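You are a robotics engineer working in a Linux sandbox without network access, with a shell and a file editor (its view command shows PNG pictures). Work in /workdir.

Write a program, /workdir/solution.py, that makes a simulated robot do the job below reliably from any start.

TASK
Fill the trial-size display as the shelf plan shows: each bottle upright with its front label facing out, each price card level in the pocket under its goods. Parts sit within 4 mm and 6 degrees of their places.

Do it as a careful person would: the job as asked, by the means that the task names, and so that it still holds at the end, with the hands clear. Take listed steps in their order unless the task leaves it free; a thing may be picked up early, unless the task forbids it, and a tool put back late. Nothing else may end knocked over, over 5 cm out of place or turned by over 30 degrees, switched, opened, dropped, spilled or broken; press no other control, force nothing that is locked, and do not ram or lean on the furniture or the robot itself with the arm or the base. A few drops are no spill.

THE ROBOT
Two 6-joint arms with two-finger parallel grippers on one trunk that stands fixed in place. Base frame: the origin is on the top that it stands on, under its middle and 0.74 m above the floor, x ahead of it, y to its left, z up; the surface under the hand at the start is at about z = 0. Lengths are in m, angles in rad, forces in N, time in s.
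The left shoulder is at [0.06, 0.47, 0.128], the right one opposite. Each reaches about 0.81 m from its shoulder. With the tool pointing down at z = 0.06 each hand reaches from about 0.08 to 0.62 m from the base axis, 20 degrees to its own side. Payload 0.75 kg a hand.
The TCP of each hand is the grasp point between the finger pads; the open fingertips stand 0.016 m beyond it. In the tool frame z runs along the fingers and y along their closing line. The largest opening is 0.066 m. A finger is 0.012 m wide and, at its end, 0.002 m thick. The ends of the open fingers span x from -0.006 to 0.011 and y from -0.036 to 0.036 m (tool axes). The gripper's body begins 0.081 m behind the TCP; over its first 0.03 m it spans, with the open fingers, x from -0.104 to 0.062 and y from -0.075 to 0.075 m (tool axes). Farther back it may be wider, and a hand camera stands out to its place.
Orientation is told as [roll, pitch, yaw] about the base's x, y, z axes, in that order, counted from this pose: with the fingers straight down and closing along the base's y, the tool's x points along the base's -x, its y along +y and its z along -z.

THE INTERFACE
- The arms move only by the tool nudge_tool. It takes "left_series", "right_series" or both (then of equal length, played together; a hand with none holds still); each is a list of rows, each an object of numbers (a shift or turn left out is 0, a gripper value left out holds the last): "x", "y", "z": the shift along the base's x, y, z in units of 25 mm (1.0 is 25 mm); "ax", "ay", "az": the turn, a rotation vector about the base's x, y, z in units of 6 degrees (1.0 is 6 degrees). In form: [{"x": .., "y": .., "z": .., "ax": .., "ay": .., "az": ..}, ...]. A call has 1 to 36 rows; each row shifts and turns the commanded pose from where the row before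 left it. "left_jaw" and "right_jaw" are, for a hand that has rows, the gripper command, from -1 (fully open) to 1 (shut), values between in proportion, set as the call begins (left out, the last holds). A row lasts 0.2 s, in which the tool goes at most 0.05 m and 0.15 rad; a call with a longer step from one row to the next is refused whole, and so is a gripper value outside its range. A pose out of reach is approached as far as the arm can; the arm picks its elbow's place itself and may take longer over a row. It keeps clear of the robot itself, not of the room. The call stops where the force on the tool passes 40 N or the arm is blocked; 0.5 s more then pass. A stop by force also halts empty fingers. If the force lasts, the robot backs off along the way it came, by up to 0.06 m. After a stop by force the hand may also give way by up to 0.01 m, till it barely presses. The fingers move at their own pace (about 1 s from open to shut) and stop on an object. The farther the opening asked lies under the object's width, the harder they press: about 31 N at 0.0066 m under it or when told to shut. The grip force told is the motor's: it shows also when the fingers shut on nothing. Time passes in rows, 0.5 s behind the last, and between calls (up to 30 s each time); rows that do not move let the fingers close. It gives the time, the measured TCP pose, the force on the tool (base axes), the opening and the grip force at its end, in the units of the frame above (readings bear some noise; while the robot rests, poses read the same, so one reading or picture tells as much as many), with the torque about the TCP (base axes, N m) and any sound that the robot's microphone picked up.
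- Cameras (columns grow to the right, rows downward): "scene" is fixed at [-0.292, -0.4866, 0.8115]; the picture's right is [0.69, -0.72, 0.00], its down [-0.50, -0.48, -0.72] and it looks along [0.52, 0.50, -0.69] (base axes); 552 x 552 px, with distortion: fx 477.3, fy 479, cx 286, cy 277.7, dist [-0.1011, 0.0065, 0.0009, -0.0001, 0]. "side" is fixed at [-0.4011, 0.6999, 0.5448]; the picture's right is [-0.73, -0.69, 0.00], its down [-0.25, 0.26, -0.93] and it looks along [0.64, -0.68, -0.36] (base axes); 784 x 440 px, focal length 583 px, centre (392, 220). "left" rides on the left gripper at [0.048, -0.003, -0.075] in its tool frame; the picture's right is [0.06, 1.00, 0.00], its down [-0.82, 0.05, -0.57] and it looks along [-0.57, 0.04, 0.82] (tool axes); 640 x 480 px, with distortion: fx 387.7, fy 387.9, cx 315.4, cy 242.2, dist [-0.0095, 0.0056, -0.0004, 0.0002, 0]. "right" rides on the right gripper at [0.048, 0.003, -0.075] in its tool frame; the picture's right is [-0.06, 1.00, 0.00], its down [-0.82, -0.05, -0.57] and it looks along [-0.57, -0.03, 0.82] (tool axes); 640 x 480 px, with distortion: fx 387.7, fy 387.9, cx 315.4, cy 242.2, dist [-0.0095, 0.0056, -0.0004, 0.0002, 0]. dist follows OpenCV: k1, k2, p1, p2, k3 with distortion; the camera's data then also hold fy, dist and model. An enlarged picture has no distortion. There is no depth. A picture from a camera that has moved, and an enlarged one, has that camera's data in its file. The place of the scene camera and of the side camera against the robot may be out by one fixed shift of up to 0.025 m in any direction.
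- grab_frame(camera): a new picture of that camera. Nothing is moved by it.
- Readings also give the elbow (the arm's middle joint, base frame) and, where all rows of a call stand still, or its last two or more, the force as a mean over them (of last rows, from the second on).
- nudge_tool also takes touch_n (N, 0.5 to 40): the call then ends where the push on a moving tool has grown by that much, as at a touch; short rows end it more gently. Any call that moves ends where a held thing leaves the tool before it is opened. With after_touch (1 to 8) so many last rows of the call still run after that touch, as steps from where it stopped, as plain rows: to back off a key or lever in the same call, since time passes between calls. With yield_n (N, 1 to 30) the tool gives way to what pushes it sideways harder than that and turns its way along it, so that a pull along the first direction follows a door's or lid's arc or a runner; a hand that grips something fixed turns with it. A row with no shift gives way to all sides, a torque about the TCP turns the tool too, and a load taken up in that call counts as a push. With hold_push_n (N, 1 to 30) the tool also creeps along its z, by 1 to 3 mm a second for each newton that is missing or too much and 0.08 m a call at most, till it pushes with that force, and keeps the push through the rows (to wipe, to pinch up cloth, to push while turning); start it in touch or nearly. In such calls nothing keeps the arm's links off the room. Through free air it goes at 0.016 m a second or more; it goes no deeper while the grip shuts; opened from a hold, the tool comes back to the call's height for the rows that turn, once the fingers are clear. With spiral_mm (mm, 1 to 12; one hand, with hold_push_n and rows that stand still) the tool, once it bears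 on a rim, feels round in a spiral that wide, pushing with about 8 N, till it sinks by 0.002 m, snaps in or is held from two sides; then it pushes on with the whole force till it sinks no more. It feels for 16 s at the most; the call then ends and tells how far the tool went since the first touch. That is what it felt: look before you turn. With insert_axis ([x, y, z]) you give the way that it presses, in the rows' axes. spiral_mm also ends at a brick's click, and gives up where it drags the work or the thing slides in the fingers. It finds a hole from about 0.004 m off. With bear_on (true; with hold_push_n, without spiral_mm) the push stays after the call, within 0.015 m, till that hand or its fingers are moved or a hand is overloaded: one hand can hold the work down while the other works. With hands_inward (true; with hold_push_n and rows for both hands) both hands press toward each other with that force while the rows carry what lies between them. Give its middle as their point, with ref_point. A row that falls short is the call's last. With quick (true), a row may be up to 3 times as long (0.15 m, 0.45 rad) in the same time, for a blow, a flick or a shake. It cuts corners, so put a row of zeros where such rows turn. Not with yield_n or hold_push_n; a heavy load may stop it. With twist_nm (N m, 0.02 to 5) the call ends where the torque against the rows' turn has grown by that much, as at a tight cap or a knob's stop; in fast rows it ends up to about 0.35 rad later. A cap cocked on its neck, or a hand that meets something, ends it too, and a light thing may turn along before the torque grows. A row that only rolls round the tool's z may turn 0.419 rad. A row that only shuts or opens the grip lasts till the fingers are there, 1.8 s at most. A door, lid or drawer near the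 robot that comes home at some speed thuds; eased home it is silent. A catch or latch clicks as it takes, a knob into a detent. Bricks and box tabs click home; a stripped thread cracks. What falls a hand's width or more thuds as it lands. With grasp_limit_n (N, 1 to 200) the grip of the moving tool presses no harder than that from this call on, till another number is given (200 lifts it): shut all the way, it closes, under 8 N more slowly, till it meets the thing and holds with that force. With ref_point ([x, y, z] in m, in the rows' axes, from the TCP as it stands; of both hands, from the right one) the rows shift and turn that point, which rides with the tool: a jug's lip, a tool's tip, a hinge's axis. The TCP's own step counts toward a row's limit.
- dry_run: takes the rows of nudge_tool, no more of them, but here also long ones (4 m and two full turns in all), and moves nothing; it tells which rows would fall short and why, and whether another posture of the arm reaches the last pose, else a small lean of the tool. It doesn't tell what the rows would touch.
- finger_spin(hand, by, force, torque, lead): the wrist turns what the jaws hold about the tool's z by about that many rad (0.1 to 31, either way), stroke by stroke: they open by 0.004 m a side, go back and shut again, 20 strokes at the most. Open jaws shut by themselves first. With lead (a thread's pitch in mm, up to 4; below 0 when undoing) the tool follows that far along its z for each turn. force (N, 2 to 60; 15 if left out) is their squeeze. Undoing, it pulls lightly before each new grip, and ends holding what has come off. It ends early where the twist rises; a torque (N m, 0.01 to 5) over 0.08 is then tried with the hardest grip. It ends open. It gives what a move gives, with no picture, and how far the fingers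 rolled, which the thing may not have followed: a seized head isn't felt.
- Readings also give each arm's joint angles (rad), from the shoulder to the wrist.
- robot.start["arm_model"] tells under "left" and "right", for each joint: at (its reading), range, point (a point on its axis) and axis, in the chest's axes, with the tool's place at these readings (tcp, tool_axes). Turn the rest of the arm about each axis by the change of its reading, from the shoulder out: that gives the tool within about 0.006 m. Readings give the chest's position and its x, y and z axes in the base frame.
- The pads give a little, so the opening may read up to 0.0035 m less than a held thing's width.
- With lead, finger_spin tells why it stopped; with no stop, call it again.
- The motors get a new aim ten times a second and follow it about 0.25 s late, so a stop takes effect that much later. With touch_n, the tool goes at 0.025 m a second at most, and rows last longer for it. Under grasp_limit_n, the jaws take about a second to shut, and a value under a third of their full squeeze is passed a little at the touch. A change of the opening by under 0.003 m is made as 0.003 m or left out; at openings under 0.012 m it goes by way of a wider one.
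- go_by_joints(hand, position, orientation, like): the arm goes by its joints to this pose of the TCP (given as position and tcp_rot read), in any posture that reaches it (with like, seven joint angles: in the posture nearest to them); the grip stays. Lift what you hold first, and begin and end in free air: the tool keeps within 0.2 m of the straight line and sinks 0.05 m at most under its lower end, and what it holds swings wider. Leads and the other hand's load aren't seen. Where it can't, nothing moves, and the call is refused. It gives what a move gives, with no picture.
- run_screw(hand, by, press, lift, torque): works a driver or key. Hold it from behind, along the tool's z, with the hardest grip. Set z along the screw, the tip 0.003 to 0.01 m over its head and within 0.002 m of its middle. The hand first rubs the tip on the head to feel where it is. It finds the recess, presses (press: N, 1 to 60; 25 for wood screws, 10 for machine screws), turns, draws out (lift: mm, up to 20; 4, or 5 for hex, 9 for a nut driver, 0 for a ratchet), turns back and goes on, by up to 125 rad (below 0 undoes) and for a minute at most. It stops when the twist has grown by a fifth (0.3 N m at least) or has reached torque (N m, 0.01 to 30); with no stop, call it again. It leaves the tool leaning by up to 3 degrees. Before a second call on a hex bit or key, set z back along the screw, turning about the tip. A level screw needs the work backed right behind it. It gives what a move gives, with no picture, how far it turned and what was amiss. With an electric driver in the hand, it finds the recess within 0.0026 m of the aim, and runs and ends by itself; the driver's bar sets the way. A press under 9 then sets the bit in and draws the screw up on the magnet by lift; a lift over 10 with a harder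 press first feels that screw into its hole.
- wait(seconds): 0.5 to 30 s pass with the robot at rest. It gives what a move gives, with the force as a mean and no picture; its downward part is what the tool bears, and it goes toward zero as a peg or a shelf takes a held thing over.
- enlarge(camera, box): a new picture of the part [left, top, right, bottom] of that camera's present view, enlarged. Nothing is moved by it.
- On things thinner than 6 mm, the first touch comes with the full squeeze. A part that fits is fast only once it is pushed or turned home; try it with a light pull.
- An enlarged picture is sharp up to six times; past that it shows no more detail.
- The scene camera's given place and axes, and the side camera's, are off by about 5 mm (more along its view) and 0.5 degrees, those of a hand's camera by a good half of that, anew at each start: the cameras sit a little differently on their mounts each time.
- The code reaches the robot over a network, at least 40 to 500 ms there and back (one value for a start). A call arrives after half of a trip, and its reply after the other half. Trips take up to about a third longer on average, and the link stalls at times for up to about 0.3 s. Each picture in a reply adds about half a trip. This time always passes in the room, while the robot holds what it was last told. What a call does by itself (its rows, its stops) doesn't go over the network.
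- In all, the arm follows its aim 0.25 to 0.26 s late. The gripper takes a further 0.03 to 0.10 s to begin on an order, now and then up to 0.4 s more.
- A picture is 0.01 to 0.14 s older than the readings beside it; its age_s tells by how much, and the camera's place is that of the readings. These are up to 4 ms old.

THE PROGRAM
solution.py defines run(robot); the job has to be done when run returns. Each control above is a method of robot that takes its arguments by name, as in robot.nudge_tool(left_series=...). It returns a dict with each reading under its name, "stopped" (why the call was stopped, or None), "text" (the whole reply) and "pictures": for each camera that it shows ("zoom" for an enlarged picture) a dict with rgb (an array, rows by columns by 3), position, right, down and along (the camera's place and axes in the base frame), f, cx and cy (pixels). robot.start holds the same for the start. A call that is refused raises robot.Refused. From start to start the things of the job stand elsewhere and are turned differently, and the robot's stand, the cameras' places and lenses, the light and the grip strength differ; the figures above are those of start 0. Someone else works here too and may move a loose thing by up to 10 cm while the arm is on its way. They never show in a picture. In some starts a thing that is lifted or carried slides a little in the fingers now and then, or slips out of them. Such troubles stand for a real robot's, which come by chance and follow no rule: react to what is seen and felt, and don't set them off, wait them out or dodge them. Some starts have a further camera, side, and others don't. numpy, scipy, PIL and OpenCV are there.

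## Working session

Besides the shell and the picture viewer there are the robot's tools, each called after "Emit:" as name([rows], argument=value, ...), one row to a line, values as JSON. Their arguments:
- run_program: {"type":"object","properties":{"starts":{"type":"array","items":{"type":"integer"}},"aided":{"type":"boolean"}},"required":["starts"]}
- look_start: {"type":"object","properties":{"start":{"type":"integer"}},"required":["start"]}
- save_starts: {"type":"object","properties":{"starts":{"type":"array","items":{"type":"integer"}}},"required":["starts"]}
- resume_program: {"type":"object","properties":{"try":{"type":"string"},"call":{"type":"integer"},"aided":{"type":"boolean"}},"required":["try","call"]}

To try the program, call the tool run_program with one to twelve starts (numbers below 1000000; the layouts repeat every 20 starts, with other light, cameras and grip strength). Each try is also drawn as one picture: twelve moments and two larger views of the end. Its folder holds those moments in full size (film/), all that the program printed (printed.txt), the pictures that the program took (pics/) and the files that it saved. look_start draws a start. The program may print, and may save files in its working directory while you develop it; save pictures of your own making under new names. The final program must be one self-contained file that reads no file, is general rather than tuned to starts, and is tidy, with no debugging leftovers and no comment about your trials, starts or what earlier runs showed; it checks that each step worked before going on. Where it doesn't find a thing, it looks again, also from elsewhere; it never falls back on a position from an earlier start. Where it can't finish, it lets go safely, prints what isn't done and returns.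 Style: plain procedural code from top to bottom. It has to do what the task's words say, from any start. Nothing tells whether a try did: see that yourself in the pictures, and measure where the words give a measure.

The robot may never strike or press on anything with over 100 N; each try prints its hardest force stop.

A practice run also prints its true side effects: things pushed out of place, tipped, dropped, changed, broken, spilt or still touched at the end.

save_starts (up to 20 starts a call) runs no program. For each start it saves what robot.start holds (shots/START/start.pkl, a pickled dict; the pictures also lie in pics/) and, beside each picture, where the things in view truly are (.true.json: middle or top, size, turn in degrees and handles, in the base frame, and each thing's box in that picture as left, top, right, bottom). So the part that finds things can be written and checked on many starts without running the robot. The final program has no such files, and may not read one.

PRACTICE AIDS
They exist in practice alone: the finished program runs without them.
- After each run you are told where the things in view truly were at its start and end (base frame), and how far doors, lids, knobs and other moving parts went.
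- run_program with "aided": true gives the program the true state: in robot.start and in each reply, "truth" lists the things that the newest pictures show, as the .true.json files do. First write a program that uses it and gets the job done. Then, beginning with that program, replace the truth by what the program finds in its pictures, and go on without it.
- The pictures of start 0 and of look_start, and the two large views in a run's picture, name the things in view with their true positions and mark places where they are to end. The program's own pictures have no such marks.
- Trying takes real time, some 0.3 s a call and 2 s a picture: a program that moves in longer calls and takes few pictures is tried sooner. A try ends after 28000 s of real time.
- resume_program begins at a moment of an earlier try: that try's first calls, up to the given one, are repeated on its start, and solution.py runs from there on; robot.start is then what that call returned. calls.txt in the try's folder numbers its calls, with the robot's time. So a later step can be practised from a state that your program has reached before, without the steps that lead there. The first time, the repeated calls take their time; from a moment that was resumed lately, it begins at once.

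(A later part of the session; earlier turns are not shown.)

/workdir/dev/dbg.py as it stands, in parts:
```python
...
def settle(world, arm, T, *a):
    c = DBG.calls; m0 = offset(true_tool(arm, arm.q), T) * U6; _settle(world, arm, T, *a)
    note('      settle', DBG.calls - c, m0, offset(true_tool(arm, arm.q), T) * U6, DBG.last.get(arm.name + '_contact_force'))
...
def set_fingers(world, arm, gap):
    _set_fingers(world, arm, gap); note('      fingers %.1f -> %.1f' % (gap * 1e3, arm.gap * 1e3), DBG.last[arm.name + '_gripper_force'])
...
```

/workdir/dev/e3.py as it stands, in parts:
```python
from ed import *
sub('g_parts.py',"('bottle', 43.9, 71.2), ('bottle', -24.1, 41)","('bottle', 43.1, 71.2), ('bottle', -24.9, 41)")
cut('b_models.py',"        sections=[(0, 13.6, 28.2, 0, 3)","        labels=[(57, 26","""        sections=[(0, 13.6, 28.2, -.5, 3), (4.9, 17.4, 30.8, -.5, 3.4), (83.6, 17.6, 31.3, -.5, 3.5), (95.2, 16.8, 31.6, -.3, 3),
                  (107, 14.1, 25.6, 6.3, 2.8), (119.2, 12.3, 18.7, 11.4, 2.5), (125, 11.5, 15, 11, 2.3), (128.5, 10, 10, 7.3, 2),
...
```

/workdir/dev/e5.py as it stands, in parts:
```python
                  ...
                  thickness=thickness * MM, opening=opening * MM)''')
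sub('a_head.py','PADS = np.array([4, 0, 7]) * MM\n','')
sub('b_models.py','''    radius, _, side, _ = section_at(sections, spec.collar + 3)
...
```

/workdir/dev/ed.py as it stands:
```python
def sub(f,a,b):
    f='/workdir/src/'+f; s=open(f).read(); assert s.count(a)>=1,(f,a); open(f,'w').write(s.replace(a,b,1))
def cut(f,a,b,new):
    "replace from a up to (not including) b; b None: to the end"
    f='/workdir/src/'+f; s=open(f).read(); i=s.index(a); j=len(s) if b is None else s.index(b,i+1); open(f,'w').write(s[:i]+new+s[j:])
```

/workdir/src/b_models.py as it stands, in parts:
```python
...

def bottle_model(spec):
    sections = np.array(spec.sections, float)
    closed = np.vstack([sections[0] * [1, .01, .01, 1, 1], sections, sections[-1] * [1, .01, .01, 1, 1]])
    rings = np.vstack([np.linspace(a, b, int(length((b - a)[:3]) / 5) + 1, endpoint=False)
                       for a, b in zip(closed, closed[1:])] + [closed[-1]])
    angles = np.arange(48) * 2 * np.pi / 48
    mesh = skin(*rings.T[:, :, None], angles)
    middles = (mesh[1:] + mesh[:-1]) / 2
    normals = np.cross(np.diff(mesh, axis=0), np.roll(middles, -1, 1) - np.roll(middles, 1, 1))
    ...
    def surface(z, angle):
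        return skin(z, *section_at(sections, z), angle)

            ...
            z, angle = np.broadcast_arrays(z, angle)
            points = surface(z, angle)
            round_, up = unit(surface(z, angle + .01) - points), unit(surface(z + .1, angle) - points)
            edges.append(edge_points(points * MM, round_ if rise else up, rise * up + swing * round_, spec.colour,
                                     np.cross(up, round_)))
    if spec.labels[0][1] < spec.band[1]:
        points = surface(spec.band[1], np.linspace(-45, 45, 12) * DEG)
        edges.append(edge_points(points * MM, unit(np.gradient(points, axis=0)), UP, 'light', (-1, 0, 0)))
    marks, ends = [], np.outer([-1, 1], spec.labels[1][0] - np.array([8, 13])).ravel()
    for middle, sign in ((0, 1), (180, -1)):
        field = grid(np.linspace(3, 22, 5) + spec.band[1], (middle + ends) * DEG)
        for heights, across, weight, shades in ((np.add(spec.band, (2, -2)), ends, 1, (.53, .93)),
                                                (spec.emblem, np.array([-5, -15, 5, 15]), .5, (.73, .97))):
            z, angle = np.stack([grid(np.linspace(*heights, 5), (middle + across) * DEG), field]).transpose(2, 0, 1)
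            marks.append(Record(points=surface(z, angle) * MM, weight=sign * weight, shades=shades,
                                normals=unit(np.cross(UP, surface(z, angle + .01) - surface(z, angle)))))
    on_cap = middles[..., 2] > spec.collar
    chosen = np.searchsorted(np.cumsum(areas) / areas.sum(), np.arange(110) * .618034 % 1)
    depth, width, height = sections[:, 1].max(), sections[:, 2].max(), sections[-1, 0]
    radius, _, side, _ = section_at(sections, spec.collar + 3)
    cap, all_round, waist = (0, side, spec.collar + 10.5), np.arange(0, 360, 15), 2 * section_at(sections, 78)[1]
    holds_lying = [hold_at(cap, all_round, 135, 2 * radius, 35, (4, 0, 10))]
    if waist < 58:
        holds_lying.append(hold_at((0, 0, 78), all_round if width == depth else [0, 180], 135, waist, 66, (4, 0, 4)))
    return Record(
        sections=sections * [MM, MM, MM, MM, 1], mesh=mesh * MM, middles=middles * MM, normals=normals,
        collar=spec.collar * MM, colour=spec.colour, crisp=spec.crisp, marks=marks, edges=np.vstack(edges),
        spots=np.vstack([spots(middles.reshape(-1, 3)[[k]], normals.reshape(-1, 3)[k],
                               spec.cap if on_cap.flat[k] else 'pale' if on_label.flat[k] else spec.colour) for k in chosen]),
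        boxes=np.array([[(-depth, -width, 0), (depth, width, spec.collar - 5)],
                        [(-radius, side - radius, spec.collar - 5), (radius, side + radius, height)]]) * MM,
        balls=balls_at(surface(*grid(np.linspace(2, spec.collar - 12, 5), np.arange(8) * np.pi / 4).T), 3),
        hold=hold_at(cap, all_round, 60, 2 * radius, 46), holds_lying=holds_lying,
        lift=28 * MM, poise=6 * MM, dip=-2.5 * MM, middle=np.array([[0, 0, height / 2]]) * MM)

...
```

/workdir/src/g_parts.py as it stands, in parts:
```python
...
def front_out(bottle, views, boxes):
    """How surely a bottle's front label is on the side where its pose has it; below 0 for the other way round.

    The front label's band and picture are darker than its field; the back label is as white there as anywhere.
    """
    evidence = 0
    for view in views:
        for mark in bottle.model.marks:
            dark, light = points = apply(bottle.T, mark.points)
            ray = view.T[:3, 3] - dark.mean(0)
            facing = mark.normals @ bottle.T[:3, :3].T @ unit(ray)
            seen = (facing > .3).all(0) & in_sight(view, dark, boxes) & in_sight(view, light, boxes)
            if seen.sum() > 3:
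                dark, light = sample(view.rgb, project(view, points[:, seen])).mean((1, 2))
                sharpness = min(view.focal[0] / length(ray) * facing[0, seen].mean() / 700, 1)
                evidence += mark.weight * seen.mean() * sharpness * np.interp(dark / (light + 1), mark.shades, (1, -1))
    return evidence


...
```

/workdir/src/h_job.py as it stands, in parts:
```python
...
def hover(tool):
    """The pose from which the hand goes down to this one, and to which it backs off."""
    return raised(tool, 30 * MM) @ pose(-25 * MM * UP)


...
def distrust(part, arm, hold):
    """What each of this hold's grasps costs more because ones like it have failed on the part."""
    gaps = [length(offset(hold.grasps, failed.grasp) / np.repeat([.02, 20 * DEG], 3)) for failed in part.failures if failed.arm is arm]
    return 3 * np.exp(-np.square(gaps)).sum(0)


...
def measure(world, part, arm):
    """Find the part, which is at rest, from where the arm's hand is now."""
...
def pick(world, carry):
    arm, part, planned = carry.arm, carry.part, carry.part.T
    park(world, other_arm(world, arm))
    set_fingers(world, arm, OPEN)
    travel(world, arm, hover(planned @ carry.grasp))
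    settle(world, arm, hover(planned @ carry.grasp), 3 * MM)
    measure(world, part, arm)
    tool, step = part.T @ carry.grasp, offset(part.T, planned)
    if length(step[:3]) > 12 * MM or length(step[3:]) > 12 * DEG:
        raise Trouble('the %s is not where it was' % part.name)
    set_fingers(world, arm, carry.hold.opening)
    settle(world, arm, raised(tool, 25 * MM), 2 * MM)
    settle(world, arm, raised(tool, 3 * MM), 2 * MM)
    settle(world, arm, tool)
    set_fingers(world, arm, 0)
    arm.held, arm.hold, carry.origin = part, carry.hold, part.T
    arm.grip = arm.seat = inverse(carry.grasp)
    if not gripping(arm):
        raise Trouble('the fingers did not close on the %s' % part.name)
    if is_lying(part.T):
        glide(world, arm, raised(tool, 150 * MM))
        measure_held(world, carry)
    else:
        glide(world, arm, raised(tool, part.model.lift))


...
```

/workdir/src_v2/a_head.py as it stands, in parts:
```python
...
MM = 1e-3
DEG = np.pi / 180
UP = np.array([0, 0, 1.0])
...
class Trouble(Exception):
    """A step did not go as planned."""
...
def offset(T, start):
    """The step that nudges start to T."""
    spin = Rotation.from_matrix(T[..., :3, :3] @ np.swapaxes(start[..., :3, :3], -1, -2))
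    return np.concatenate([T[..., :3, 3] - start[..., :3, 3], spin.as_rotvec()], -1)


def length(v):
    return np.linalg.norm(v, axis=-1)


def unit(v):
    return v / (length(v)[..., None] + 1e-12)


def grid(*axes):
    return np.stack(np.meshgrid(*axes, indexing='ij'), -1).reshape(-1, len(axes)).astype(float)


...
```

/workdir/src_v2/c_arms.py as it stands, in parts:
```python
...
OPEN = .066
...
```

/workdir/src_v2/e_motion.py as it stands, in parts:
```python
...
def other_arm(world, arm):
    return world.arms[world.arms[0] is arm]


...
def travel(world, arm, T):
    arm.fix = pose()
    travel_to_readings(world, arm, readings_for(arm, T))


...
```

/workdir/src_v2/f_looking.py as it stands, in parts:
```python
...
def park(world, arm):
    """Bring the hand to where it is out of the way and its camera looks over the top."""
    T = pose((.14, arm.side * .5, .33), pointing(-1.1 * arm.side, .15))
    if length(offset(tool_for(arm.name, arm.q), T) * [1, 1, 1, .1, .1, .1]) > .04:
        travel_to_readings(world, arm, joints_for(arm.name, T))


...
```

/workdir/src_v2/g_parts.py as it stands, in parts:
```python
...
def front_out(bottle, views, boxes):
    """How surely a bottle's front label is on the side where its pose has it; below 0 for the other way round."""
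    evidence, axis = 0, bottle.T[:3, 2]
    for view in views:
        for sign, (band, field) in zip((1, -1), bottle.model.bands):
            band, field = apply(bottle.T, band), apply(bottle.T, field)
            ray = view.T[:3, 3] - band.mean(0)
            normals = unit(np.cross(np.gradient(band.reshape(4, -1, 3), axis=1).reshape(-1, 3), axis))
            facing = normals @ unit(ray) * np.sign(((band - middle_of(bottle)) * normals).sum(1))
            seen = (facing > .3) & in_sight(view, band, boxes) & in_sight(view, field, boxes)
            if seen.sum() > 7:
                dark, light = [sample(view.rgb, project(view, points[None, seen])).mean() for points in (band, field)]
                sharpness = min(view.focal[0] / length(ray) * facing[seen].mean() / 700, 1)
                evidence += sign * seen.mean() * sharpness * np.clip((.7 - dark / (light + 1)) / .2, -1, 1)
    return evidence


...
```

```bash
cd /workdir/dev && cat > e1.py <<'EOF'
from ed import *
cut('b_models.py',"    marks, ends = [], np.outer","    on_cap =","")
sub('b_models.py',"marks=marks","marks=label_marks(spec, surface)")
sub('b_models.py',"def bottle_model(spec):",'''def label_marks(spec, surface):
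    """Pairs of zones on both labels whose brightness tells the front label from the back label.

    The front label has a dark band and a picture on a light field; the back label is white, with a bar code in the
    middle of where the band would be. A mark counts with its weight if its first zone is as dark against its second
    as the first of its shades, and with the opposite weight at the second.
    """
    ends, middle = np.outer([-1, 1], spec.labels[1][0] - np.array([8, 13])).ravel(), np.array([-5, -15, 5, 15])
    low, high = np.add(spec.band, (2, -2)), spec.band[1] + np.array([3, 22])
    band, code, field, emblem = [grid(np.linspace(*heights, 5), across * DEG)
                                 for heights, across in ((low, ends), (low, middle), (high, ends), (spec.emblem, middle))]
    marks = []
    for side, sign in ((0, 1), (np.pi, -1)):
        for zones, weight, shades in (((band, field), .8, (.53, .93)), ((emblem, field), .4, (.73, .97)), ((code, band), -.4, (.75, 1.05))):
            z, angle = np.add(zones, (0, side)).transpose(2, 0, 1)
            marks.append(Record(points=surface(z, angle) * MM, weight=sign * weight, shades=shades,
                                normals=unit(np.cross(UP, surface(z, angle + .01) - surface(z, angle)))))
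    return marks


def bottle_model(spec):''')
sub('g_parts.py','''    """How surely a bottle's front label is on the side where its pose has it; below 0 for the other way round.

    The front label's band and picture are darker than its field; the back label is as white there as anywhere.
    """
''','''    """How surely a bottle's front label is on the side where its pose has it; below 0 for the other way round."""
''')
EOF
python3 e1.py && timeout 300 python3 lab5.py; grep -n "front" ../src/*.py | grep -v '"""' | grep -v "#"
```

```text
84.68101576081516 0.07627628441840524 [('right', 0.0), ('scene', 0.0), ('left', 0.34), ('side', -0.26)]
84.4238016047099 0.44170200979574487 [('right', 0.0), ('scene', 0.0), ('left', 0.49), ('side', -0.05)]
../src/b_models.py:84:    The front label has a dark band and a picture on a light field; the back label is white, with a bar code in the
../src/b_models.py:159:    front, patch = (-1, 0, 0), grid([0], [18.5, 21, 34, 37], [30.5, 35, 39.5, 44, 49])
../src/b_models.py:163:    edges.append(line((-.5, -38, 28.1), (-.5, 38, 28.1), -UP, 'light', front, step=2.5))
../src/b_models.py:166:        edges += [foot, right, left] + [line((-.5, y[0], z), (-.5, y[1], z), way * UP, 'green', front, step=2.5) for z, way in ((20, -1), (25.9, 1))]
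../src/b_models.py:169:        patch=spots(patch, front, colour),
../src/b_models.py:170:        spots=np.vstack([spots(patch, front, colour),
../src/b_models.py:171:                         spots(grid([0], np.linspace(-33, 11, 6), [31, 39.5, 47]), front, 'pale'),
../src/b_models.py:172:                         spots(grid([0], [-34, -5, 5, 9, 30, 34], [23]), front, 'red'),
../src/b_models.py:173:                         spots(grid([0], [-38, 0, 38], [21, 26.5]), front, 'yellow')]),
../src/b_models.py:179:    front, back, half, along = -12.5, 16, 184, np.linspace(-178, 178, 19)
../src/b_models.py:180:    edges = [line((x, -half, z), (x, half, z), (np.sign(x), 0, z - 2.5), outer=1, step=9) for x in (front, back) for z in (0, 5)]
../src/b_models.py:181:    edges += [line((front, y, z), (back, y, z), (0, np.sign(y), z - 2.5), outer=1, step=1.5) for y in (-half, half) for z in (0, 5)]
../src/b_models.py:182:    boxes = [[(front, -half, 0), (back, half, 5)], [(-4.5, -181, 0), (-2.5, 181, 24.5)], [(2.5, -181, 0), (4.5, 181, 24.5)]]
../src/b_models.py:197:    for front, floor, back in rails:
../src/b_models.py:198:        boxes.append([(front, -half, floor), (front + 2.7, half, floor + 6)])
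../src/b_models.py:199:        edges += [line((front + 1.35 - 1.35 * s, -half, floor + 6), (front + 1.35 - 1.35 * s, half, floor + 6), (s, 0, 0))
../src/b_models.py:202:            boxes.append([(front + 2.7, y - 1.35, floor), (back, y + 1.35, floor + 7.8)])
../src/b_models.py:203:            edges += [line((front + 5, y + 1.35 * s, floor + 7.8), (back - 2, y + 1.35 * s, floor + 7.8), (0, -s, 0), step=2.5)
../src/d_vision.py:55:    front = ((eye - model.middles) * model.normals).sum(-1)
../src/d_vision.py:58:        onward = np.roll(front, -1, axis)
../src/d_vision.py:59:        ring, angle = np.nonzero(front * onward < 0)
../src/d_vision.py:60:        share = (front / (front - onward + 1e-12))[ring, angle, None]
../src/d_vision.py:65:        real = ring < len(front) - 1 if axis == 0 else abs(normals[:, 2]) < .99
../src/g_parts.py:54:def front_out(bottle, views, boxes):
../src/g_parts.py:79:        found.front = 1
../src/g_parts.py:83:        found.front = front_out(found, found.views, boxes)
../src/g_parts.py:84:        found.score = .5 * quality(found) / part.model.crisp + .5 * colour_score(found, found.views, boxes) + .1 * np.tanh(found.front)
../src/g_parts.py:212:    if found.front < -.2:
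../src/g_parts.py:216:        if rival.score > found.score + .05 and (rival.front > .3 or length(middle_of(rival) - middle_of(found)) > 8 * MM):
../src/g_parts.py:237:        if found.score > PLAIN and found.front > .4:
../src/g_parts.py:359:        if found.support[:, 0].sum() > 50 and (found.score < .4 or found.front < -.5 or miss(part, found) > tolerance):
../src/h_job.py:162:        back, front = [place for place in world.places if (place.sort, place.kind) == (part.sort, part.kind)]
../src/h_job.py:164:            yield plan(world, part, back) if is_free(world, part, back) else plan(world, part, front, points)
../src/h_job.py:407:        print('Not done: the %s %s %s.' % (place.kind, place.sort, ('in its pocket', 'in the back row', 'in the front row')[place.row]))
```

```bash
cd /workdir/dev && cat > e1.py <<'EOF'
from ed import *
cut('b_models.py','''    """Pairs of zones on both labels''',"    ends, middle =",'''    """Pairs of zones on both labels whose brightness tells the front label from the back label.

    The front label has a dark band and a picture on a light field; the back label is white, with a bar code.
    A mark counts with its weight where the ratio of its zones is at the first of its shades, and against it at the second.
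    """
''')
sub('a_head.py','''def length(v):''','''def apart(T, start):
    """How far the poses are from each other, in mm and degrees taken together."""
    return length(offset(T, start) / np.repeat([MM, DEG], 3))


def length(v):''')
sub('h_job.py',"gaps = [length(offset(hold.grasps, failed.grasp) / np.repeat([.02, 20 * DEG], 3)) for failed","gaps = [apart(hold.grasps, failed.grasp) / 20 for failed")
cut('h_job.py',"    arm, part, planned = carry.arm","    set_fingers(world, arm, carry.hold.opening)",'''    arm, part, planned = carry.arm, carry.part, carry.part.T @ carry.grasp
    park(world, other_arm(world, arm))
    set_fingers(world, arm, OPEN)
    travel(world, arm, hover(planned))
    settle(world, arm, hover(planned), 3 * MM)
    measure(world, part, arm)
    if part.failures and apart(part.T @ carry.grasp, planned) > 15:
        carry.grasp = carry.hold.grasps[apart(part.T @ carry.hold.grasps, planned).argmin()]
    tool = part.T @ carry.grasp
    if apart(tool, planned) > 15:
        raise Trouble('the %s is not where it was' % part.name)
''')
EOF
python3 e1.py && cd .. && ./mk.sh dev/dbg.py && grep -n "hold=hold_at" src/b_models.py && cat dev/dbg.py | head -80
```

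```text
146:        hold=hold_at(cap, all_round, 60, 2 * radius, 46), holds_lying=holds_lying,
174:        hold=hold_at((0, 0, 46), [-90, 90], 45, 1, 17), lift=50 * MM, poise=35 * MM, dip=23 * MM)


# ======== development hooks
import pickle, sys, time, traceback
LOG = []
def heading(T): return np.arctan2(-T[..., 0, 1], T[..., 1, 1])
DBG = Record(truth={}, n=0, t0=time.process_time(), time=0, out=open('log.txt', 'w'), tag='')
np.set_printoptions(linewidth=200, suppress=True, precision=1)
U6 = np.array([1e3] * 3 + [57.3] * 3)
def note(*a): print('%.0f' % DBG.time, *a, file=DBG.out, flush=True)
_print = print
def print(*a, **k):
    _print(*a, **k)
    if not k: note('PRINT', *a)
class Spy:
    def __init__(s, robot): s.robot, s.start = robot, robot.start; s.keep(robot.start)
    def keep(s, r):
        DBG.last = r; DBG.time = r.get('time', DBG.time); DBG.calls = getattr(DBG, 'calls', -1) + 1
        if r.get('pictures'): DBG.now = r.get('truth') or []
        for k in r:
            if 'sound' in k or 'heard' in k: note('SOUND', k, r[k])
        if r.get('stopped') or any('reach' in k for k in r): note('STOP call', DBG.calls, r.get('stopped'), [(k, r[k]) for k in r if 'reach' in k or 'force' in k])
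    def __getattr__(s, name):
        def call(**k):
            r = getattr(s.robot, name)(**k); s.keep(r); return r
        return call
_take = take
def take(world, name, middle=None, radius=0):
    v = _take(world, name, middle, radius); DBG.n += 1; v.n = DBG.n; v.truth = DBG.now; DBG.world = world
    cv2.imwrite('im%03d.jpg' % DBG.n, v.rgb[..., ::-1], [1, 93, cv2.IMWRITE_JPEG_SAMPLING_FACTOR, 0x111111])
    LOG.append(dict(n=DBG.n, name=name, T=v.T, focal=v.focal, centre=v.centre, balls=v.balls, covariance=v.covariance, q=getattr(v, 'q', None), time=DBG.time,
                    free=np.packbits(v.free), truth=DBG.now, tag=DBG.tag, display=world.display.T, call=DBG.calls, view=v,
                    arms={a.name: dict(q=a.q, gap=a.gap, errors=a.errors, mount=a.mount, held=a.held and a.held.name) for a in world.arms},
                    parts=[(p.sort, p.kind, p.T) for p in world.parts], fixtures=[f.T for f in world.fixtures]))
    flush(9)
    return v
def flush(keep):
    for d in LOG[:max(len(LOG) - keep, 0)]:
        if 'view' in d: v = d.pop('view'); d.update(T1=v.T, cov1=v.covariance)
_settle = settle
def settle(world, arm, T, *a):
    c = DBG.calls; m0 = offset(true_tool(arm, arm.q), T) * U6; _settle(world, arm, T, *a)
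    note('      settle', DBG.calls - c, m0, offset(true_tool(arm, arm.q), T) * U6, DBG.last.get(arm.name + '_contact_force'))
_set_fingers = set_fingers
def set_fingers(world, arm, gap):
    _set_fingers(world, arm, gap); note('      fingers %.1f -> %.1f' % (gap * 1e3, arm.gap * 1e3), DBG.last[arm.name + '_gripper_force'])
_choose = choose
def choose(world):
    t = time.process_time(); c = _choose(world)
    if c and hasattr(c, 'start'): note('SHOVE call', DBG.calls, c.part.name, c.arm.name, c.cost, middle_of(c.part) * 1e3, c.start[:3, 3] * 1e3, c.end[:3, 3] * 1e3)
    elif c:
        G = c.target @ c.grasp
        note('CARRY%s call' % (' RELAY' * bool(is_lying(c.target))), DBG.calls, c.part.name, c.arm.name, 'cost %.1f thick %.0f' % (c.cost, c.hold.thickness * 1e3), c.part.T[:3, 3] * 1e3, '->', c.target[:3, 3] * 1e3, 'az %.0f pitch %.0f' % (heading(G) / DEG, np.arctan2(-G[2, 0], -G[2, 2]) / DEG), 'cpu %.1f' % (time.process_time() - t))
    else: note('NO CARRY')
    return c
_find_part = find_bottle
def find_bottle(world, part, views, near=None):
    t = time.process_time(); f = _find_part(world, part, views, near)
    note('  find', part.name, near is not None, describe(world, part, f, views), 'cpu %.1f' % (time.process_time() - t)); return f
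def tell(what, world, part, f, views, expected):
    if not hasattr(f, 'T'): return note(what, 'nothing')
    note(what, getattr(part, 'name', 'slot'), describe(world, part, f, views), 'moved', offset(f.T, expected) * U6, 'sd', np.sqrt(np.diag(f.covariance)) * U6, ' '.join('%s%d/%d' % (v.name[:2], b, a) for v, (a, b) in zip(views, f.support)))
_refit = refit
def refit(world, part, views, *a):
    f = _refit(world, part, views, *a); DBG.fits = getattr(DBG, 'fits', []) + [(f, views)] if DBG.tag else []
    if sys._getframe(1).f_code.co_name == 'check': DBG.cs.append('%s %.2f/%.1f' % (part.kind[:2], f.score, miss(part, f)))
    if getattr(DBG, 'all', 0): tell('   inspect', world, part, f, views, part.T)
    return f
_locate = locate
def locate(world, part, views):
    f = _locate(world, part, views); tell('   locate', world, part, f, views, part.T); return f
_measure_held = measure_held
def measure_held(world, carry):
    DBG.fits = []; T = carry.part.T; DBG.tag = carry.part.name + ' held'
    try: _measure_held(world, carry)
    finally:
        DBG.tag = ''
        if DBG.fits: f, views = min(DBG.fits, key=lambda e: (abs(e[0].T - carry.part.T).max() > 1e-9, -e[0].score)); tell('   held%d' % len(DBG.fits), world, carry.part, f, views, T); note('      to go', offset(f.T, carry.target) * U6)
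def describe(world, part, f, views):
    if not hasattr(f, 'T'): return 'nothing'
```

Emit:
run_program(starts=[225,231,217,216,228,205], aided=true)

```text
start 225: the program ran to its end; ended at 1877 s after 1071 calls; force stops 0; side effects: none; picture: runs/035_start225/film.png
truly, at the start (base frame, m): trial floor cleaner bottle middle [0.266, -0.212, 0.073], turned -68.0 degrees; trial floor cleaner bottle middle [0.382, 0.424, 0.073], turned -113.0 degrees; trial floor cleaner price card middle [0.202, 0.084, 0.031], turned -90.0 degrees; trial disinfectant bottle middle [0.224, 0.352, 0.023], turned 18.0 degrees; trial disinfectant bottle middle [0.481, -0.186, 0.066], turned 179.0 degrees; trial disinfectant price card middle [0.202, 0.268, 0.031], turned -90.0 degrees; trial toilet cleaner bottle middle [0.391, -0.091, 0.075], turned -109.0 degrees; trial toilet cleaner bottle middle [0.285, 0.387, 0.075], turned -91.0 degrees; trial toilet cleaner price card middle [0.202, -0.008, 0.031], turned -90.0 degrees; trial bathroom cleaner bottle middle [0.322, -0.11, 0.073], turned -6.0 degrees; trial bathroom cleaner bottle middle [0.471, 0.42, 0.073], turned -14.0 degrees; trial bathroom cleaner price card middle [0.202, 0.176, 0.031], turned -90.0 degrees; lavender tester bottle middle [0.3, -0.305, 0.046], turned -78.0 degrees; lime tester bottle middle [0.38, -0.305, 0.046], turned -110.0 degrees; sandal tester bottle middle [0.22, -0.305, 0.046], turned -82.0 degrees; purple spray cap middle [0.355, -0.38, 0.013], turned -90.0 degrees
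truly, at the end (base frame, m): trial floor cleaner bottle middle [0.33, 0.265, 0.115], turned -90.0 degrees; trial floor cleaner bottle middle [0.398, 0.264, 0.145], turned -90.0 degrees; trial floor cleaner price card middle [0.281, 0.265, 0.038], turned -90.0 degrees; trial disinfectant bottle middle [0.398, 0.175, 0.138], turned -91.0 degrees; trial disinfectant bottle middle [0.33, 0.174, 0.108], turned -91.0 degrees; trial disinfectant price card middle [0.281, 0.175, 0.038], turned -90.0 degrees; trial toilet cleaner bottle middle [0.33, 0.086, 0.117], turned -90.0 degrees; trial toilet cleaner bottle middle [0.399, 0.085, 0.147], turned -91.0 degrees; trial toilet cleaner price card middle [0.281, 0.085, 0.038], turned -90.0 degrees; trial bathroom cleaner bottle middle [0.398, -0.004, 0.145], turned -90.0 degrees; trial bathroom cleaner bottle middle [0.329, -0.006, 0.115], turned -90.0 degrees; trial bathroom cleaner price card middle [0.28, -0.005, 0.038], turned -90.0 degrees; tester card middle [0.201, -0.56, 0.033], turned -90.0 degrees; green spray cap middle [0.235, -0.38, 0.013], turned -90.0 degrees; sandal tester bottle middle [0.22, -0.305, 0.046], turned -82.0 degrees; orange spray cap middle [0.295, -0.38, 0.013], turned -90.0 degrees
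mem 351 cpu 165 pics 382 calls 1071 time 1876.3

start 231: the program ran to its end; ended at 1949 s after 1070 calls; force stops 0; side effects: none; picture: runs/035_start231/film.png
truly, at the start (base frame, m): trial floor cleaner bottle middle [0.202, -0.206, 0.073], turned 10.0 degrees; trial floor cleaner bottle middle [0.373, 0.388, 0.073], turned 95.0 degrees; trial floor cleaner price card middle [0.202, 0.034, 0.031], turned -90.0 degrees; trial disinfectant bottle middle [0.252, 0.302, 0.066], turned 174.0 degrees; trial disinfectant bottle middle [0.485, -0.206, 0.066], turned 176.0 degrees; trial disinfectant price card middle [0.202, 0.218, 0.031], turned -90.0 degrees; trial toilet cleaner bottle middle [0.373, -0.21, 0.075], turned -104.0 degrees; trial toilet cleaner bottle middle [0.308, 0.388, 0.075], turned -74.0 degrees; trial toilet cleaner price card middle [0.202, -0.058, 0.031], turned -90.0 degrees; trial bathroom cleaner bottle middle [0.294, -0.218, 0.073], turned 85.0 degrees; trial bathroom cleaner bottle middle [0.499, 0.389, 0.073], turned -121.0 degrees; trial bathroom cleaner price card middle [0.202, 0.126, 0.031], turned -90.0 degrees; lavender tester bottle middle [0.3, -0.355, 0.046], turned -78.0 degrees; lime tester bottle middle [0.38, -0.355, 0.046], turned -110.0 degrees; sandal tester bottle middle [0.22, -0.355, 0.046], turned -82.0 degrees; purple spray cap middle [0.355, -0.43, 0.013], turned -90.0 degrees
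truly, at the end (base frame, m): trial floor cleaner bottle middle [0.329, 0.215, 0.115], turned -90.0 degrees; trial floor cleaner bottle middle [0.396, 0.215, 0.145], turned -91.0 degrees; trial floor cleaner price card middle [0.281, 0.215, 0.038], turned -90.0 degrees; trial disinfectant bottle middle [0.396, 0.125, 0.138], turned -90.0 degrees; trial disinfectant bottle middle [0.329, 0.124, 0.108], turned -90.0 degrees; trial disinfectant price card middle [0.281, 0.124, 0.038], turned -90.0 degrees; trial toilet cleaner bottle middle [0.33, 0.036, 0.117], turned -90.0 degrees; trial toilet cleaner bottle middle [0.398, 0.034, 0.147], turned -90.0 degrees; trial toilet cleaner price card middle [0.281, 0.036, 0.038], turned -90.0 degrees; trial bathroom cleaner bottle middle [0.398, -0.054, 0.145], turned -90.0 degrees; trial bathroom cleaner bottle middle [0.33, -0.055, 0.115], turned -90.0 degrees; trial bathroom cleaner price card middle [0.281, -0.054, 0.038], turned -90.0 degrees; tester card middle [0.201, -0.61, 0.033], turned -90.0 degrees; green spray cap middle [0.235, -0.43, 0.013], turned -90.0 degrees; sandal tester bottle middle [0.22, -0.355, 0.046], turned -82.0 degrees; orange spray cap middle [0.295, -0.43, 0.013], turned -90.0 degrees
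pick: the disinfectant bottle is not to be seen where it was
Recovering from a mishap with the disinfectant bottle.
mem 358 cpu 135 pics 377 calls 1070 time 1948.1

start 217: the program ran to its end; ended at 1859 s after 930 calls; force stops 0; side effects: none; picture: runs/035_start217/film.png
truly, at the start (base frame, m): trial floor cleaner bottle middle [0.145, -0.008, 0.073], turned -59.0 degrees; trial floor cleaner bottle middle [0.389, 0.417, 0.073], turned -126.0 degrees; trial floor cleaner price card middle [0.202, 0.134, 0.031], turned -90.0 degrees; trial disinfectant bottle middle [0.23, 0.439, 0.023], turned 151.0 degrees; trial disinfectant bottle middle [0.541, -0.087, 0.066], turned 97.0 degrees; trial disinfectant price card middle [0.202, 0.318, 0.031], turned -90.0 degrees; trial toilet cleaner bottle middle [0.37, -0.131, 0.075], turned -106.0 degrees; trial toilet cleaner bottle middle [0.307, 0.452, 0.075], turned 100.0 degrees; trial toilet cleaner price card middle [0.202, 0.042, 0.031], turned -90.0 degrees; trial bathroom cleaner bottle middle [0.278, -0.041, 0.073], turned 103.0 degrees; trial bathroom cleaner bottle middle [0.499, 0.476, 0.073], turned -136.0 degrees; trial bathroom cleaner price card middle [0.202, 0.226, 0.031], turned -90.0 degrees; lavender tester bottle middle [0.3, -0.255, 0.046], turned -78.0 degrees; sandal tester bottle middle [0.22, -0.255, 0.046], turned -82.0 degrees; lime tester bottle middle [0.38, -0.255, 0.046], turned -110.0 degrees; shelf plan middle [0.56, 0.185, 0.133], turned -95.0 degrees
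truly, at the end (base frame, m): trial floor cleaner bottle middle [0.329, 0.315, 0.115], turned -90.0 degrees; trial floor cleaner bottle middle [0.397, 0.314, 0.145], turned -90.0 degrees; trial floor cleaner price card middle [0.281, 0.314, 0.038], turned -90.0 degrees; trial disinfectant bottle middle [0.398, 0.225, 0.138], turned -91.0 degrees; trial disinfectant bottle middle [0.33, 0.225, 0.108], turned -90.0 degrees; trial disinfectant price card middle [0.281, 0.224, 0.038], turned -90.0 degrees; trial toilet cleaner bottle middle [0.33, 0.134, 0.117], turned -90.0 degrees; trial toilet cleaner bottle middle [0.396, 0.135, 0.147], turned -90.0 degrees; trial toilet cleaner price card middle [0.281, 0.135, 0.038], turned -90.0 degrees; trial bathroom cleaner bottle middle [0.33, 0.044, 0.115], turned -90.0 degrees; trial bathroom cleaner bottle middle [0.397, 0.045, 0.145], turned -90.0 degrees; trial bathroom cleaner price card middle [0.28, 0.044, 0.038], turned -90.0 degrees; tester card middle [0.201, -0.51, 0.033], turned -90.0 degrees; green spray cap middle [0.235, -0.33, 0.013], turned -90.0 degrees; green scent cartridge middle [0.24, -0.7, 0.026], turned -90.0 degrees; sandal tester bottle middle [0.22, -0.255, 0.046], turned -82.0 degrees
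deliver: out of the left arm's reach
Recovering from a mishap with the bathroom cleaner bottle.
deliver: the right arm stopped: stopped in row 16 (right hand): the held thing left the tool; the commanded pose is now
Recovering from a mishap with the disinfectant bottle.
mem 349 cpu 169 pics 329 calls 930 time 1857.6

start 216: the program ran to its end; ended at 2098 s after 1163 calls; force stops 0; side effects: none; picture: runs/035_start216/film.png
truly, at the start (base frame, m): trial floor cleaner bottle middle [0.127, -0.253, 0.073], turned -41.0 degrees; trial floor cleaner bottle middle [0.38, 0.245, 0.073], turned 75.0 degrees; trial floor cleaner price card middle [0.202, -0.066, 0.031], turned -90.0 degrees; trial disinfectant bottle middle [0.109, 0.161, 0.066], turned 42.0 degrees; trial disinfectant bottle middle [0.522, -0.294, 0.066], turned -156.0 degrees; trial disinfectant price card middle [0.202, 0.118, 0.031], turned -90.0 degrees; trial toilet cleaner bottle middle [0.369, -0.278, 0.075], turned -136.0 degrees; trial toilet cleaner bottle middle [0.295, 0.231, 0.075], turned 33.0 degrees; trial toilet cleaner price card middle [0.202, -0.158, 0.031], turned -90.0 degrees; trial bathroom cleaner bottle middle [0.256, -0.305, 0.073], turned 45.0 degrees; trial bathroom cleaner bottle middle [0.502, 0.28, 0.073], turned -136.0 degrees; trial bathroom cleaner price card middle [0.202, 0.026, 0.031], turned -90.0 degrees; lavender tester bottle middle [0.3, -0.455, 0.046], turned -78.0 degrees; sandal tester bottle middle [0.22, -0.455, 0.046], turned -82.0 degrees; lime tester bottle middle [0.38, -0.455, 0.046], turned -110.0 degrees; orange spray cap middle [0.295, -0.53, 0.013], turned -90.0 degrees
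truly, at the end (base frame, m): trial floor cleaner bottle middle [0.328, 0.116, 0.115], turned -90.0 degrees; trial floor cleaner bottle middle [0.397, 0.114, 0.145], turned -91.0 degrees; trial floor cleaner price card middle [0.28, 0.116, 0.038], turned -90.0 degrees; trial disinfectant bottle middle [0.398, 0.026, 0.138], turned -90.0 degrees; trial disinfectant bottle middle [0.33, 0.026, 0.108], turned -89.0 degrees; trial disinfectant price card middle [0.28, 0.025, 0.038], turned -90.0 degrees; trial toilet cleaner bottle middle [0.398, -0.064, 0.147], turned -89.0 degrees; trial toilet cleaner bottle middle [0.329, -0.065, 0.117], turned -90.0 degrees; trial toilet cleaner price card middle [0.281, -0.066, 0.038], turned -90.0 degrees; trial bathroom cleaner bottle middle [0.398, -0.154, 0.145], turned -90.0 degrees; trial bathroom cleaner bottle middle [0.329, -0.155, 0.115], turned -90.0 degrees; trial bathroom cleaner price card middle [0.28, -0.155, 0.038], turned -90.0 degrees; sandal tester bottle middle [0.22, -0.455, 0.046], turned -82.0 degrees; green spray cap middle [0.235, -0.53, 0.013], turned -90.0 degrees; lavender tester bottle middle [0.3, -0.455, 0.046], turned -78.0 degrees; orange spray cap middle [0.295, -0.53, 0.013], turned -90.0 degrees
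pick: the right arm stopped: stopped in row 7 (right hand): the held thing left the tool; the commanded pose is now 
Recovering from a mishap with the disinfectant bottle.
pick: the right arm stopped: stopped in row 8 (right hand): the held thing left the tool; the commanded pose is now 
Recovering from a mishap with the bathroom cleaner bottle.
mem 348 cpu 128 pics 378 calls 1163 time 2097.5

start 228: the program ran to its end; ended at 1783 s after 1038 calls; force stops 0; side effects: none; picture: runs/035_start228/film.png
truly, at the start (base frame, m): trial floor cleaner bottle middle [0.195, -0.219, 0.073], turned -56.0 degrees; trial floor cleaner bottle middle [0.385, 0.378, 0.073], turned 62.0 degrees; trial floor cleaner price card middle [0.202, 0.034, 0.031], turned -90.0 degrees; trial disinfectant bottle middle [0.235, 0.371, 0.066], turned 23.0 degrees; trial disinfectant bottle middle [0.515, -0.199, 0.066], turned -128.0 degrees; trial disinfectant price card middle [0.202, 0.218, 0.031], turned -90.0 degrees; trial toilet cleaner bottle middle [0.365, -0.191, 0.075], turned -109.0 degrees; trial toilet cleaner bottle middle [0.31, 0.336, 0.075], turned -70.0 degrees; trial toilet cleaner price card middle [0.202, -0.058, 0.031], turned -90.0 degrees; trial bathroom cleaner bottle middle [0.276, -0.232, 0.073], turned 95.0 degrees; trial bathroom cleaner bottle middle [0.569, 0.342, 0.073], turned -123.0 degrees; trial bathroom cleaner price card middle [0.202, 0.126, 0.031], turned -90.0 degrees; lavender tester bottle middle [0.3, -0.355, 0.046], turned -78.0 degrees; lime tester bottle middle [0.38, -0.355, 0.046], turned -110.0 degrees; sandal tester bottle middle [0.22, -0.355, 0.046], turned -82.0 degrees; purple spray cap middle [0.355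, -0.43, 0.013], turned -90.0 degrees
truly, at the end (base frame, m): trial floor cleaner bottle middle [0.329, 0.214, 0.115], turned -91.0 degrees; trial floor cleaner bottle middle [0.397, 0.214, 0.145], turned -90.0 degrees; trial floor cleaner price card middle [0.281, 0.215, 0.038], turned -90.0 degrees; trial disinfectant bottle middle [0.397, 0.124, 0.138], turned -90.0 degrees; trial disinfectant bottle middle [0.329, 0.126, 0.108], turned -91.0 degrees; trial disinfectant price card middle [0.28, 0.124, 0.038], turned -90.0 degrees; trial toilet cleaner bottle middle [0.331, 0.036, 0.117], turned -89.0 degrees; trial toilet cleaner bottle middle [0.397, 0.035, 0.147], turned -91.0 degrees; trial toilet cleaner price card middle [0.281, 0.035, 0.038], turned -90.0 degrees; trial bathroom cleaner bottle middle [0.398, -0.054, 0.145], turned -91.0 degrees; trial bathroom cleaner bottle middle [0.329, -0.055, 0.115], turned -89.0 degrees; trial bathroom cleaner price card middle [0.28, -0.056, 0.038], turned -90.0 degrees; tester card middle [0.201, -0.61, 0.033], turned -90.0 degrees; sandal tester bottle middle [0.22, -0.355, 0.046], turned -82.0 degrees; green spray cap middle [0.235, -0.43, 0.013], turned -90.0 degrees; orange spray cap middle [0.295, -0.43, 0.013], turned -90.0 degrees
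mem 349 cpu 113 pics 325 calls 1038 time 1782.5

start 205: the program ran to its end; ended at 1879 s after 1083 calls; force stops 0; side effects: none; picture: runs/035_start205/film.png
truly, at the start (base frame, m): trial floor cleaner bottle middle [0.266, -0.212, 0.073], turned -68.0 degrees; trial floor cleaner bottle middle [0.382, 0.424, 0.073], turned -113.0 degrees; trial floor cleaner price card middle [0.202, 0.084, 0.031], turned -90.0 degrees; trial disinfectant bottle middle [0.224, 0.352, 0.023], turned 18.0 degrees; trial disinfectant bottle middle [0.481, -0.186, 0.066], turned 179.0 degrees; trial disinfectant price card middle [0.202, 0.268, 0.031], turned -90.0 degrees; trial toilet cleaner bottle middle [0.391, -0.091, 0.075], turned -109.0 degrees; trial toilet cleaner bottle middle [0.285, 0.387, 0.075], turned -91.0 degrees; trial toilet cleaner price card middle [0.202, -0.008, 0.031], turned -90.0 degrees; trial bathroom cleaner bottle middle [0.322, -0.11, 0.073], turned -6.0 degrees; trial bathroom cleaner bottle middle [0.471, 0.42, 0.073], turned -14.0 degrees; trial bathroom cleaner price card middle [0.202, 0.176, 0.031], turned -90.0 degrees; shelf plan middle [0.571, 0.137, 0.133], turned -80.0 degrees; lime tester bottle middle [0.38, -0.305, 0.046], turned -110.0 degrees; lavender tester bottle middle [0.3, -0.305, 0.046], turned -78.0 degrees; sandal tester bottle middle [0.22, -0.305, 0.046], turned -82.0 degrees
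truly, at the end (base frame, m): trial floor cleaner bottle middle [0.329, 0.265, 0.115], turned -90.0 degrees; trial floor cleaner bottle middle [0.398, 0.265, 0.145], turned -90.0 degrees; trial floor cleaner price card middle [0.281, 0.264, 0.038], turned -90.0 degrees; trial disinfectant bottle middle [0.397, 0.173, 0.138], turned -90.0 degrees; trial disinfectant bottle middle [0.329, 0.174, 0.108], turned -91.0 degrees; trial disinfectant price card middle [0.281, 0.174, 0.038], turned -90.0 degrees; trial toilet cleaner bottle middle [0.33, 0.086, 0.117], turned -90.0 degrees; trial toilet cleaner bottle middle [0.398, 0.085, 0.147], turned -91.0 degrees; trial toilet cleaner price card middle [0.28, 0.085, 0.038], turned -90.0 degrees; trial bathroom cleaner bottle middle [0.399, -0.004, 0.145], turned -89.0 degrees; trial bathroom cleaner bottle middle [0.329, -0.006, 0.115], turned -90.0 degrees; trial bathroom cleaner price card middle [0.28, -0.006, 0.038], turned -90.0 degrees; tester card middle [0.201, -0.56, 0.033], turned -90.0 degrees; green spray cap middle [0.235, -0.38, 0.013], turned -90.0 degrees; sandal tester bottle middle [0.22, -0.305, 0.046], turned -82.0 degrees; orange spray cap middle [0.295, -0.38, 0.013], turned -90.0 degrees
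mem 361 cpu 178 pics 385 calls 1083 time 1878.4
```

```bash
cd /workdir && cat dev/lg.sh && grep -n -E "CARRY|PRINT|SOUND|STOP|SHOVE" runs/035_start217/log.txt | cut -c1-220; echo; grep -n -E "CARRY|PRINT|SOUND|STOP|SHOVE" runs/035_start216/log.txt | cut -c1-220
```

```text
#!/bin/sh
# lg.sh run from to [width]
awk -v a=$2 -v b=$3 '$1>=a && $1<=b' /workdir/runs/$1/log.txt | grep -v "${SKIP:-settle\|  find\|fingers}" | sed 's/ sd \[[^]]*\]//; s/cleaner //; s/  */ /g; s/\[ /[/g; s/truetilt/tt/; s/ (the readings.*//; s/; the commanded.*//' | cut -c1-${4:-215}
18:108 CARRY call 29 floor cleaner card left cost 2.8 thick 1 [187.5 124.5   3.4] -> [265.  305.2  11.3] az 90 pitch -0 cpu 0.3
39:240 CARRY call 91 disinfectant card left cost 2.4 thick 1 [187.4 308.5   3.6] -> [265.  215.2  11.3] az 90 pitch -0 cpu 0.2
63:372 CARRY call 159 disinfectant bottle left cost 8.2 thick 23 [246.4 487.   22.4] -> [380.8 215.3  71.2] az -15 pitch 52 cpu 0.8
91:537 CARRY call 242 toilet cleaner card left cost 3.4 thick 1 [187.   32.3   3.8] -> [265.  125.2  11.3] az 90 pitch -7 cpu 0.0
112:656 CARRY call 300 bathroom cleaner card left cost 2.6 thick 1 [187.4 216.7   3.5] -> [265.1  35.2  11.3] az 90 pitch -0 cpu 0.0
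146:832 CARRY call 400 floor cleaner bottle left cost 0.8 thick 24 [373.4 407.3   0.3] -> [380.8 305.3  71.2] az 0 pitch 7 cpu 0.0
167:948 CARRY call 465 toilet cleaner bottle left cost 0.9 thick 22 [291.6 442.5  -0.8] -> [380.8 125.3  71.2] az -75 pitch 7 cpu 0.0
188:1076 CARRY call 531 bathroom cleaner bottle left cost 1.8 thick 24 [482.7 467.1   0.6] -> [380.9  35.3  71.2] az -45 pitch 15 cpu 3.2
206:1158 PRINT deliver: out of the left arm's reach
207:1158 PRINT Recovering from a mishap with the bathroom cleaner bottle.
211:1186 CARRY call 588 floor cleaner bottle left cost 0.9 thick 24 [129.4 -18.4  -0.6] -> [312.8 305.2  41. ] az -15 pitch -0 cpu 0.0
232:1303 CARRY call 652 disinfectant bottle right cost 5.5 thick 23 [524.9 -96.2   0.1] -> [105.   81.7   0. ] az 105 pitch 22 cpu 1.8
242:1370 STOP call 675 stopped in row 16 (right hand): the held thing left the tool; the commanded pose is now the measured one [('left_contact_force', [-0.1, -0.7, -0.1]), ('left_gripper_force', 0.0), ('right_contact_fo
243:1370 PRINT deliver: the right arm stopped: stopped in row 16 (right hand): the held thing left the tool; the commanded pose is now
244:1370 PRINT Recovering from a mishap with the disinfectant bottle.
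251:1403 CARRY call 692 disinfectant bottle left cost 6.0 thick 45 [99.6 79.8 18.3] -> [312.8 215.2  41. ] az 45 pitch 45 cpu 1.5
274:1544 CARRY call 761 toilet cleaner bottle left cost 4.9 thick 22 [ 354.1 -143.3   -0.7] -> [312.8 125.2  41. ] az -45 pitch 38 cpu 0.0
300:1689 CARRY call 844 bathroom cleaner bottle left cost 2.9 thick 24 [263.  -52.1  -0.9] -> [312.9  35.2  41. ] az 30 pitch 22 cpu 0.0
321:1811 NO CARRY
349:1858 PRINT mem 349 cpu 169 pics 329 calls 930 time 1857.6

19:119 CARRY call 35 floor cleaner card right cost 3.6 thick 1 [213.1 -72.8   3.9] -> [292.3 108.   11.3] az 90 pitch 22 cpu 0.0
51:275 CARRY call 124 disinfectant card right cost 2.8 thick 1 [212.5 111.5   4.1] -> [291.9  18.   11.3] az 90 pitch 15 cpu 0.0
72:405 CARRY call 189 toilet cleaner card right cost 2.3 thick 1 [ 213.1 -164.6    3.7] -> [291.5 -72.   11.3] az 90 pitch -0 cpu 0.0
103:549 CARRY call 276 bathroom cleaner card right cost 2.3 thick 1 [212.2  18.8   4.4] -> [ 291.1 -162.    11.3] az 90 pitch -0 cpu 0.0
124:667 CARRY call 337 floor cleaner bottle left cost 1.0 thick 24 [392.4 237.    0.3] -> [408.1 107.4  71.2] az -105 pitch 7 cpu 3.2
145:795 CARRY call 404 disinfectant bottle left cost 1.8 thick 23 [119.6 154.5  -0.5] -> [407.7  17.4  71.2] az -75 pitch 15 cpu 0.0
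180:984 CARRY call 522 toilet cleaner bottle right cost 1.3 thick 22 [ 378.6 -285.7   -0.6] -> [407.3 -72.6  71.2] az 45 pitch 15 cpu 0.0
201:1094 CARRY call 585 bathroom cleaner bottle right cost 0.9 thick 24 [ 266.2 -313.1    0.1] -> [ 406.9 -162.6   71.2] az 30 pitch 7 cpu 3.4
238:1282 CARRY call 707 floor cleaner bottle right cost 4.6 thick 24 [ 137.1 -259.4   -0.9] -> [340.1 107.7  41. ] az 60 pitch 38 cpu 0.0
262:1418 CARRY call 781 disinfectant bottle right cost 1.7 thick 23 [ 532.9 -303.7    0.5] -> [339.7  17.7  41. ] az 60 pitch 15 cpu 0.0
271:1457 STOP call 800 stopped in row 7 (right hand): the held thing left the tool; the commanded pose is now the measured one [('left_contact_force', [0.1, -0.9, -0.8]), ('left_gripper_force', 0.0), ('right_contact_forc
272:1457 PRINT pick: the right arm stopped: stopped in row 7 (right hand): the held thing left the tool; the commanded pose is now 
273:1457 PRINT Recovering from a mishap with the disinfectant bottle.
280:1479 CARRY call 817 toilet cleaner bottle left cost 2.3 thick 22 [306.9 224.6  -0.8] -> [339.3 -72.3  41. ] az -45 pitch 22 cpu 0.0
304:1620 CARRY call 897 bathroom cleaner bottle left cost 3.6 thick 24 [514.8 272.9   0.4] -> [150.  -43.1   0. ] az -60 pitch 7 cpu 3.1
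324:1730 CARRY call 955 disinfectant bottle right cost 2.7 thick 23 [ 530.9 -302.4    0.3] -> [339.7  17.7  41. ] az 90 pitch 15 cpu 0.0
345:1853 CARRY call 1020 bathroom cleaner bottle right cost 0.8 thick 24 [149.7 -43.   -1.1] -> [ 338.9 -162.3   41. ] az 30 pitch 7 cpu 0.0
354:1890 STOP call 1039 stopped in row 8 (right hand): the held thing left the tool; the commanded pose is now the measured one [('left_contact_force', [-0.5, -0.6, 0.3]), ('left_gripper_force', 0.1), ('right_contact_for
355:1890 PRINT pick: the right arm stopped: stopped in row 8 (right hand): the held thing left the tool; the commanded pose is now 
356:1890 PRINT Recovering from a mishap with the bathroom cleaner bottle.
363:1915 CARRY call 1056 bathroom cleaner bottle right cost 0.9 thick 24 [149.2 -45.7  -0.8] -> [ 338.9 -162.3   41. ] az -15 pitch 7 cpu 0.0
389:2053 NO CARRY
417:2098 PRINT mem 348 cpu 128 pics 378 calls 1163 time 2097.5
```

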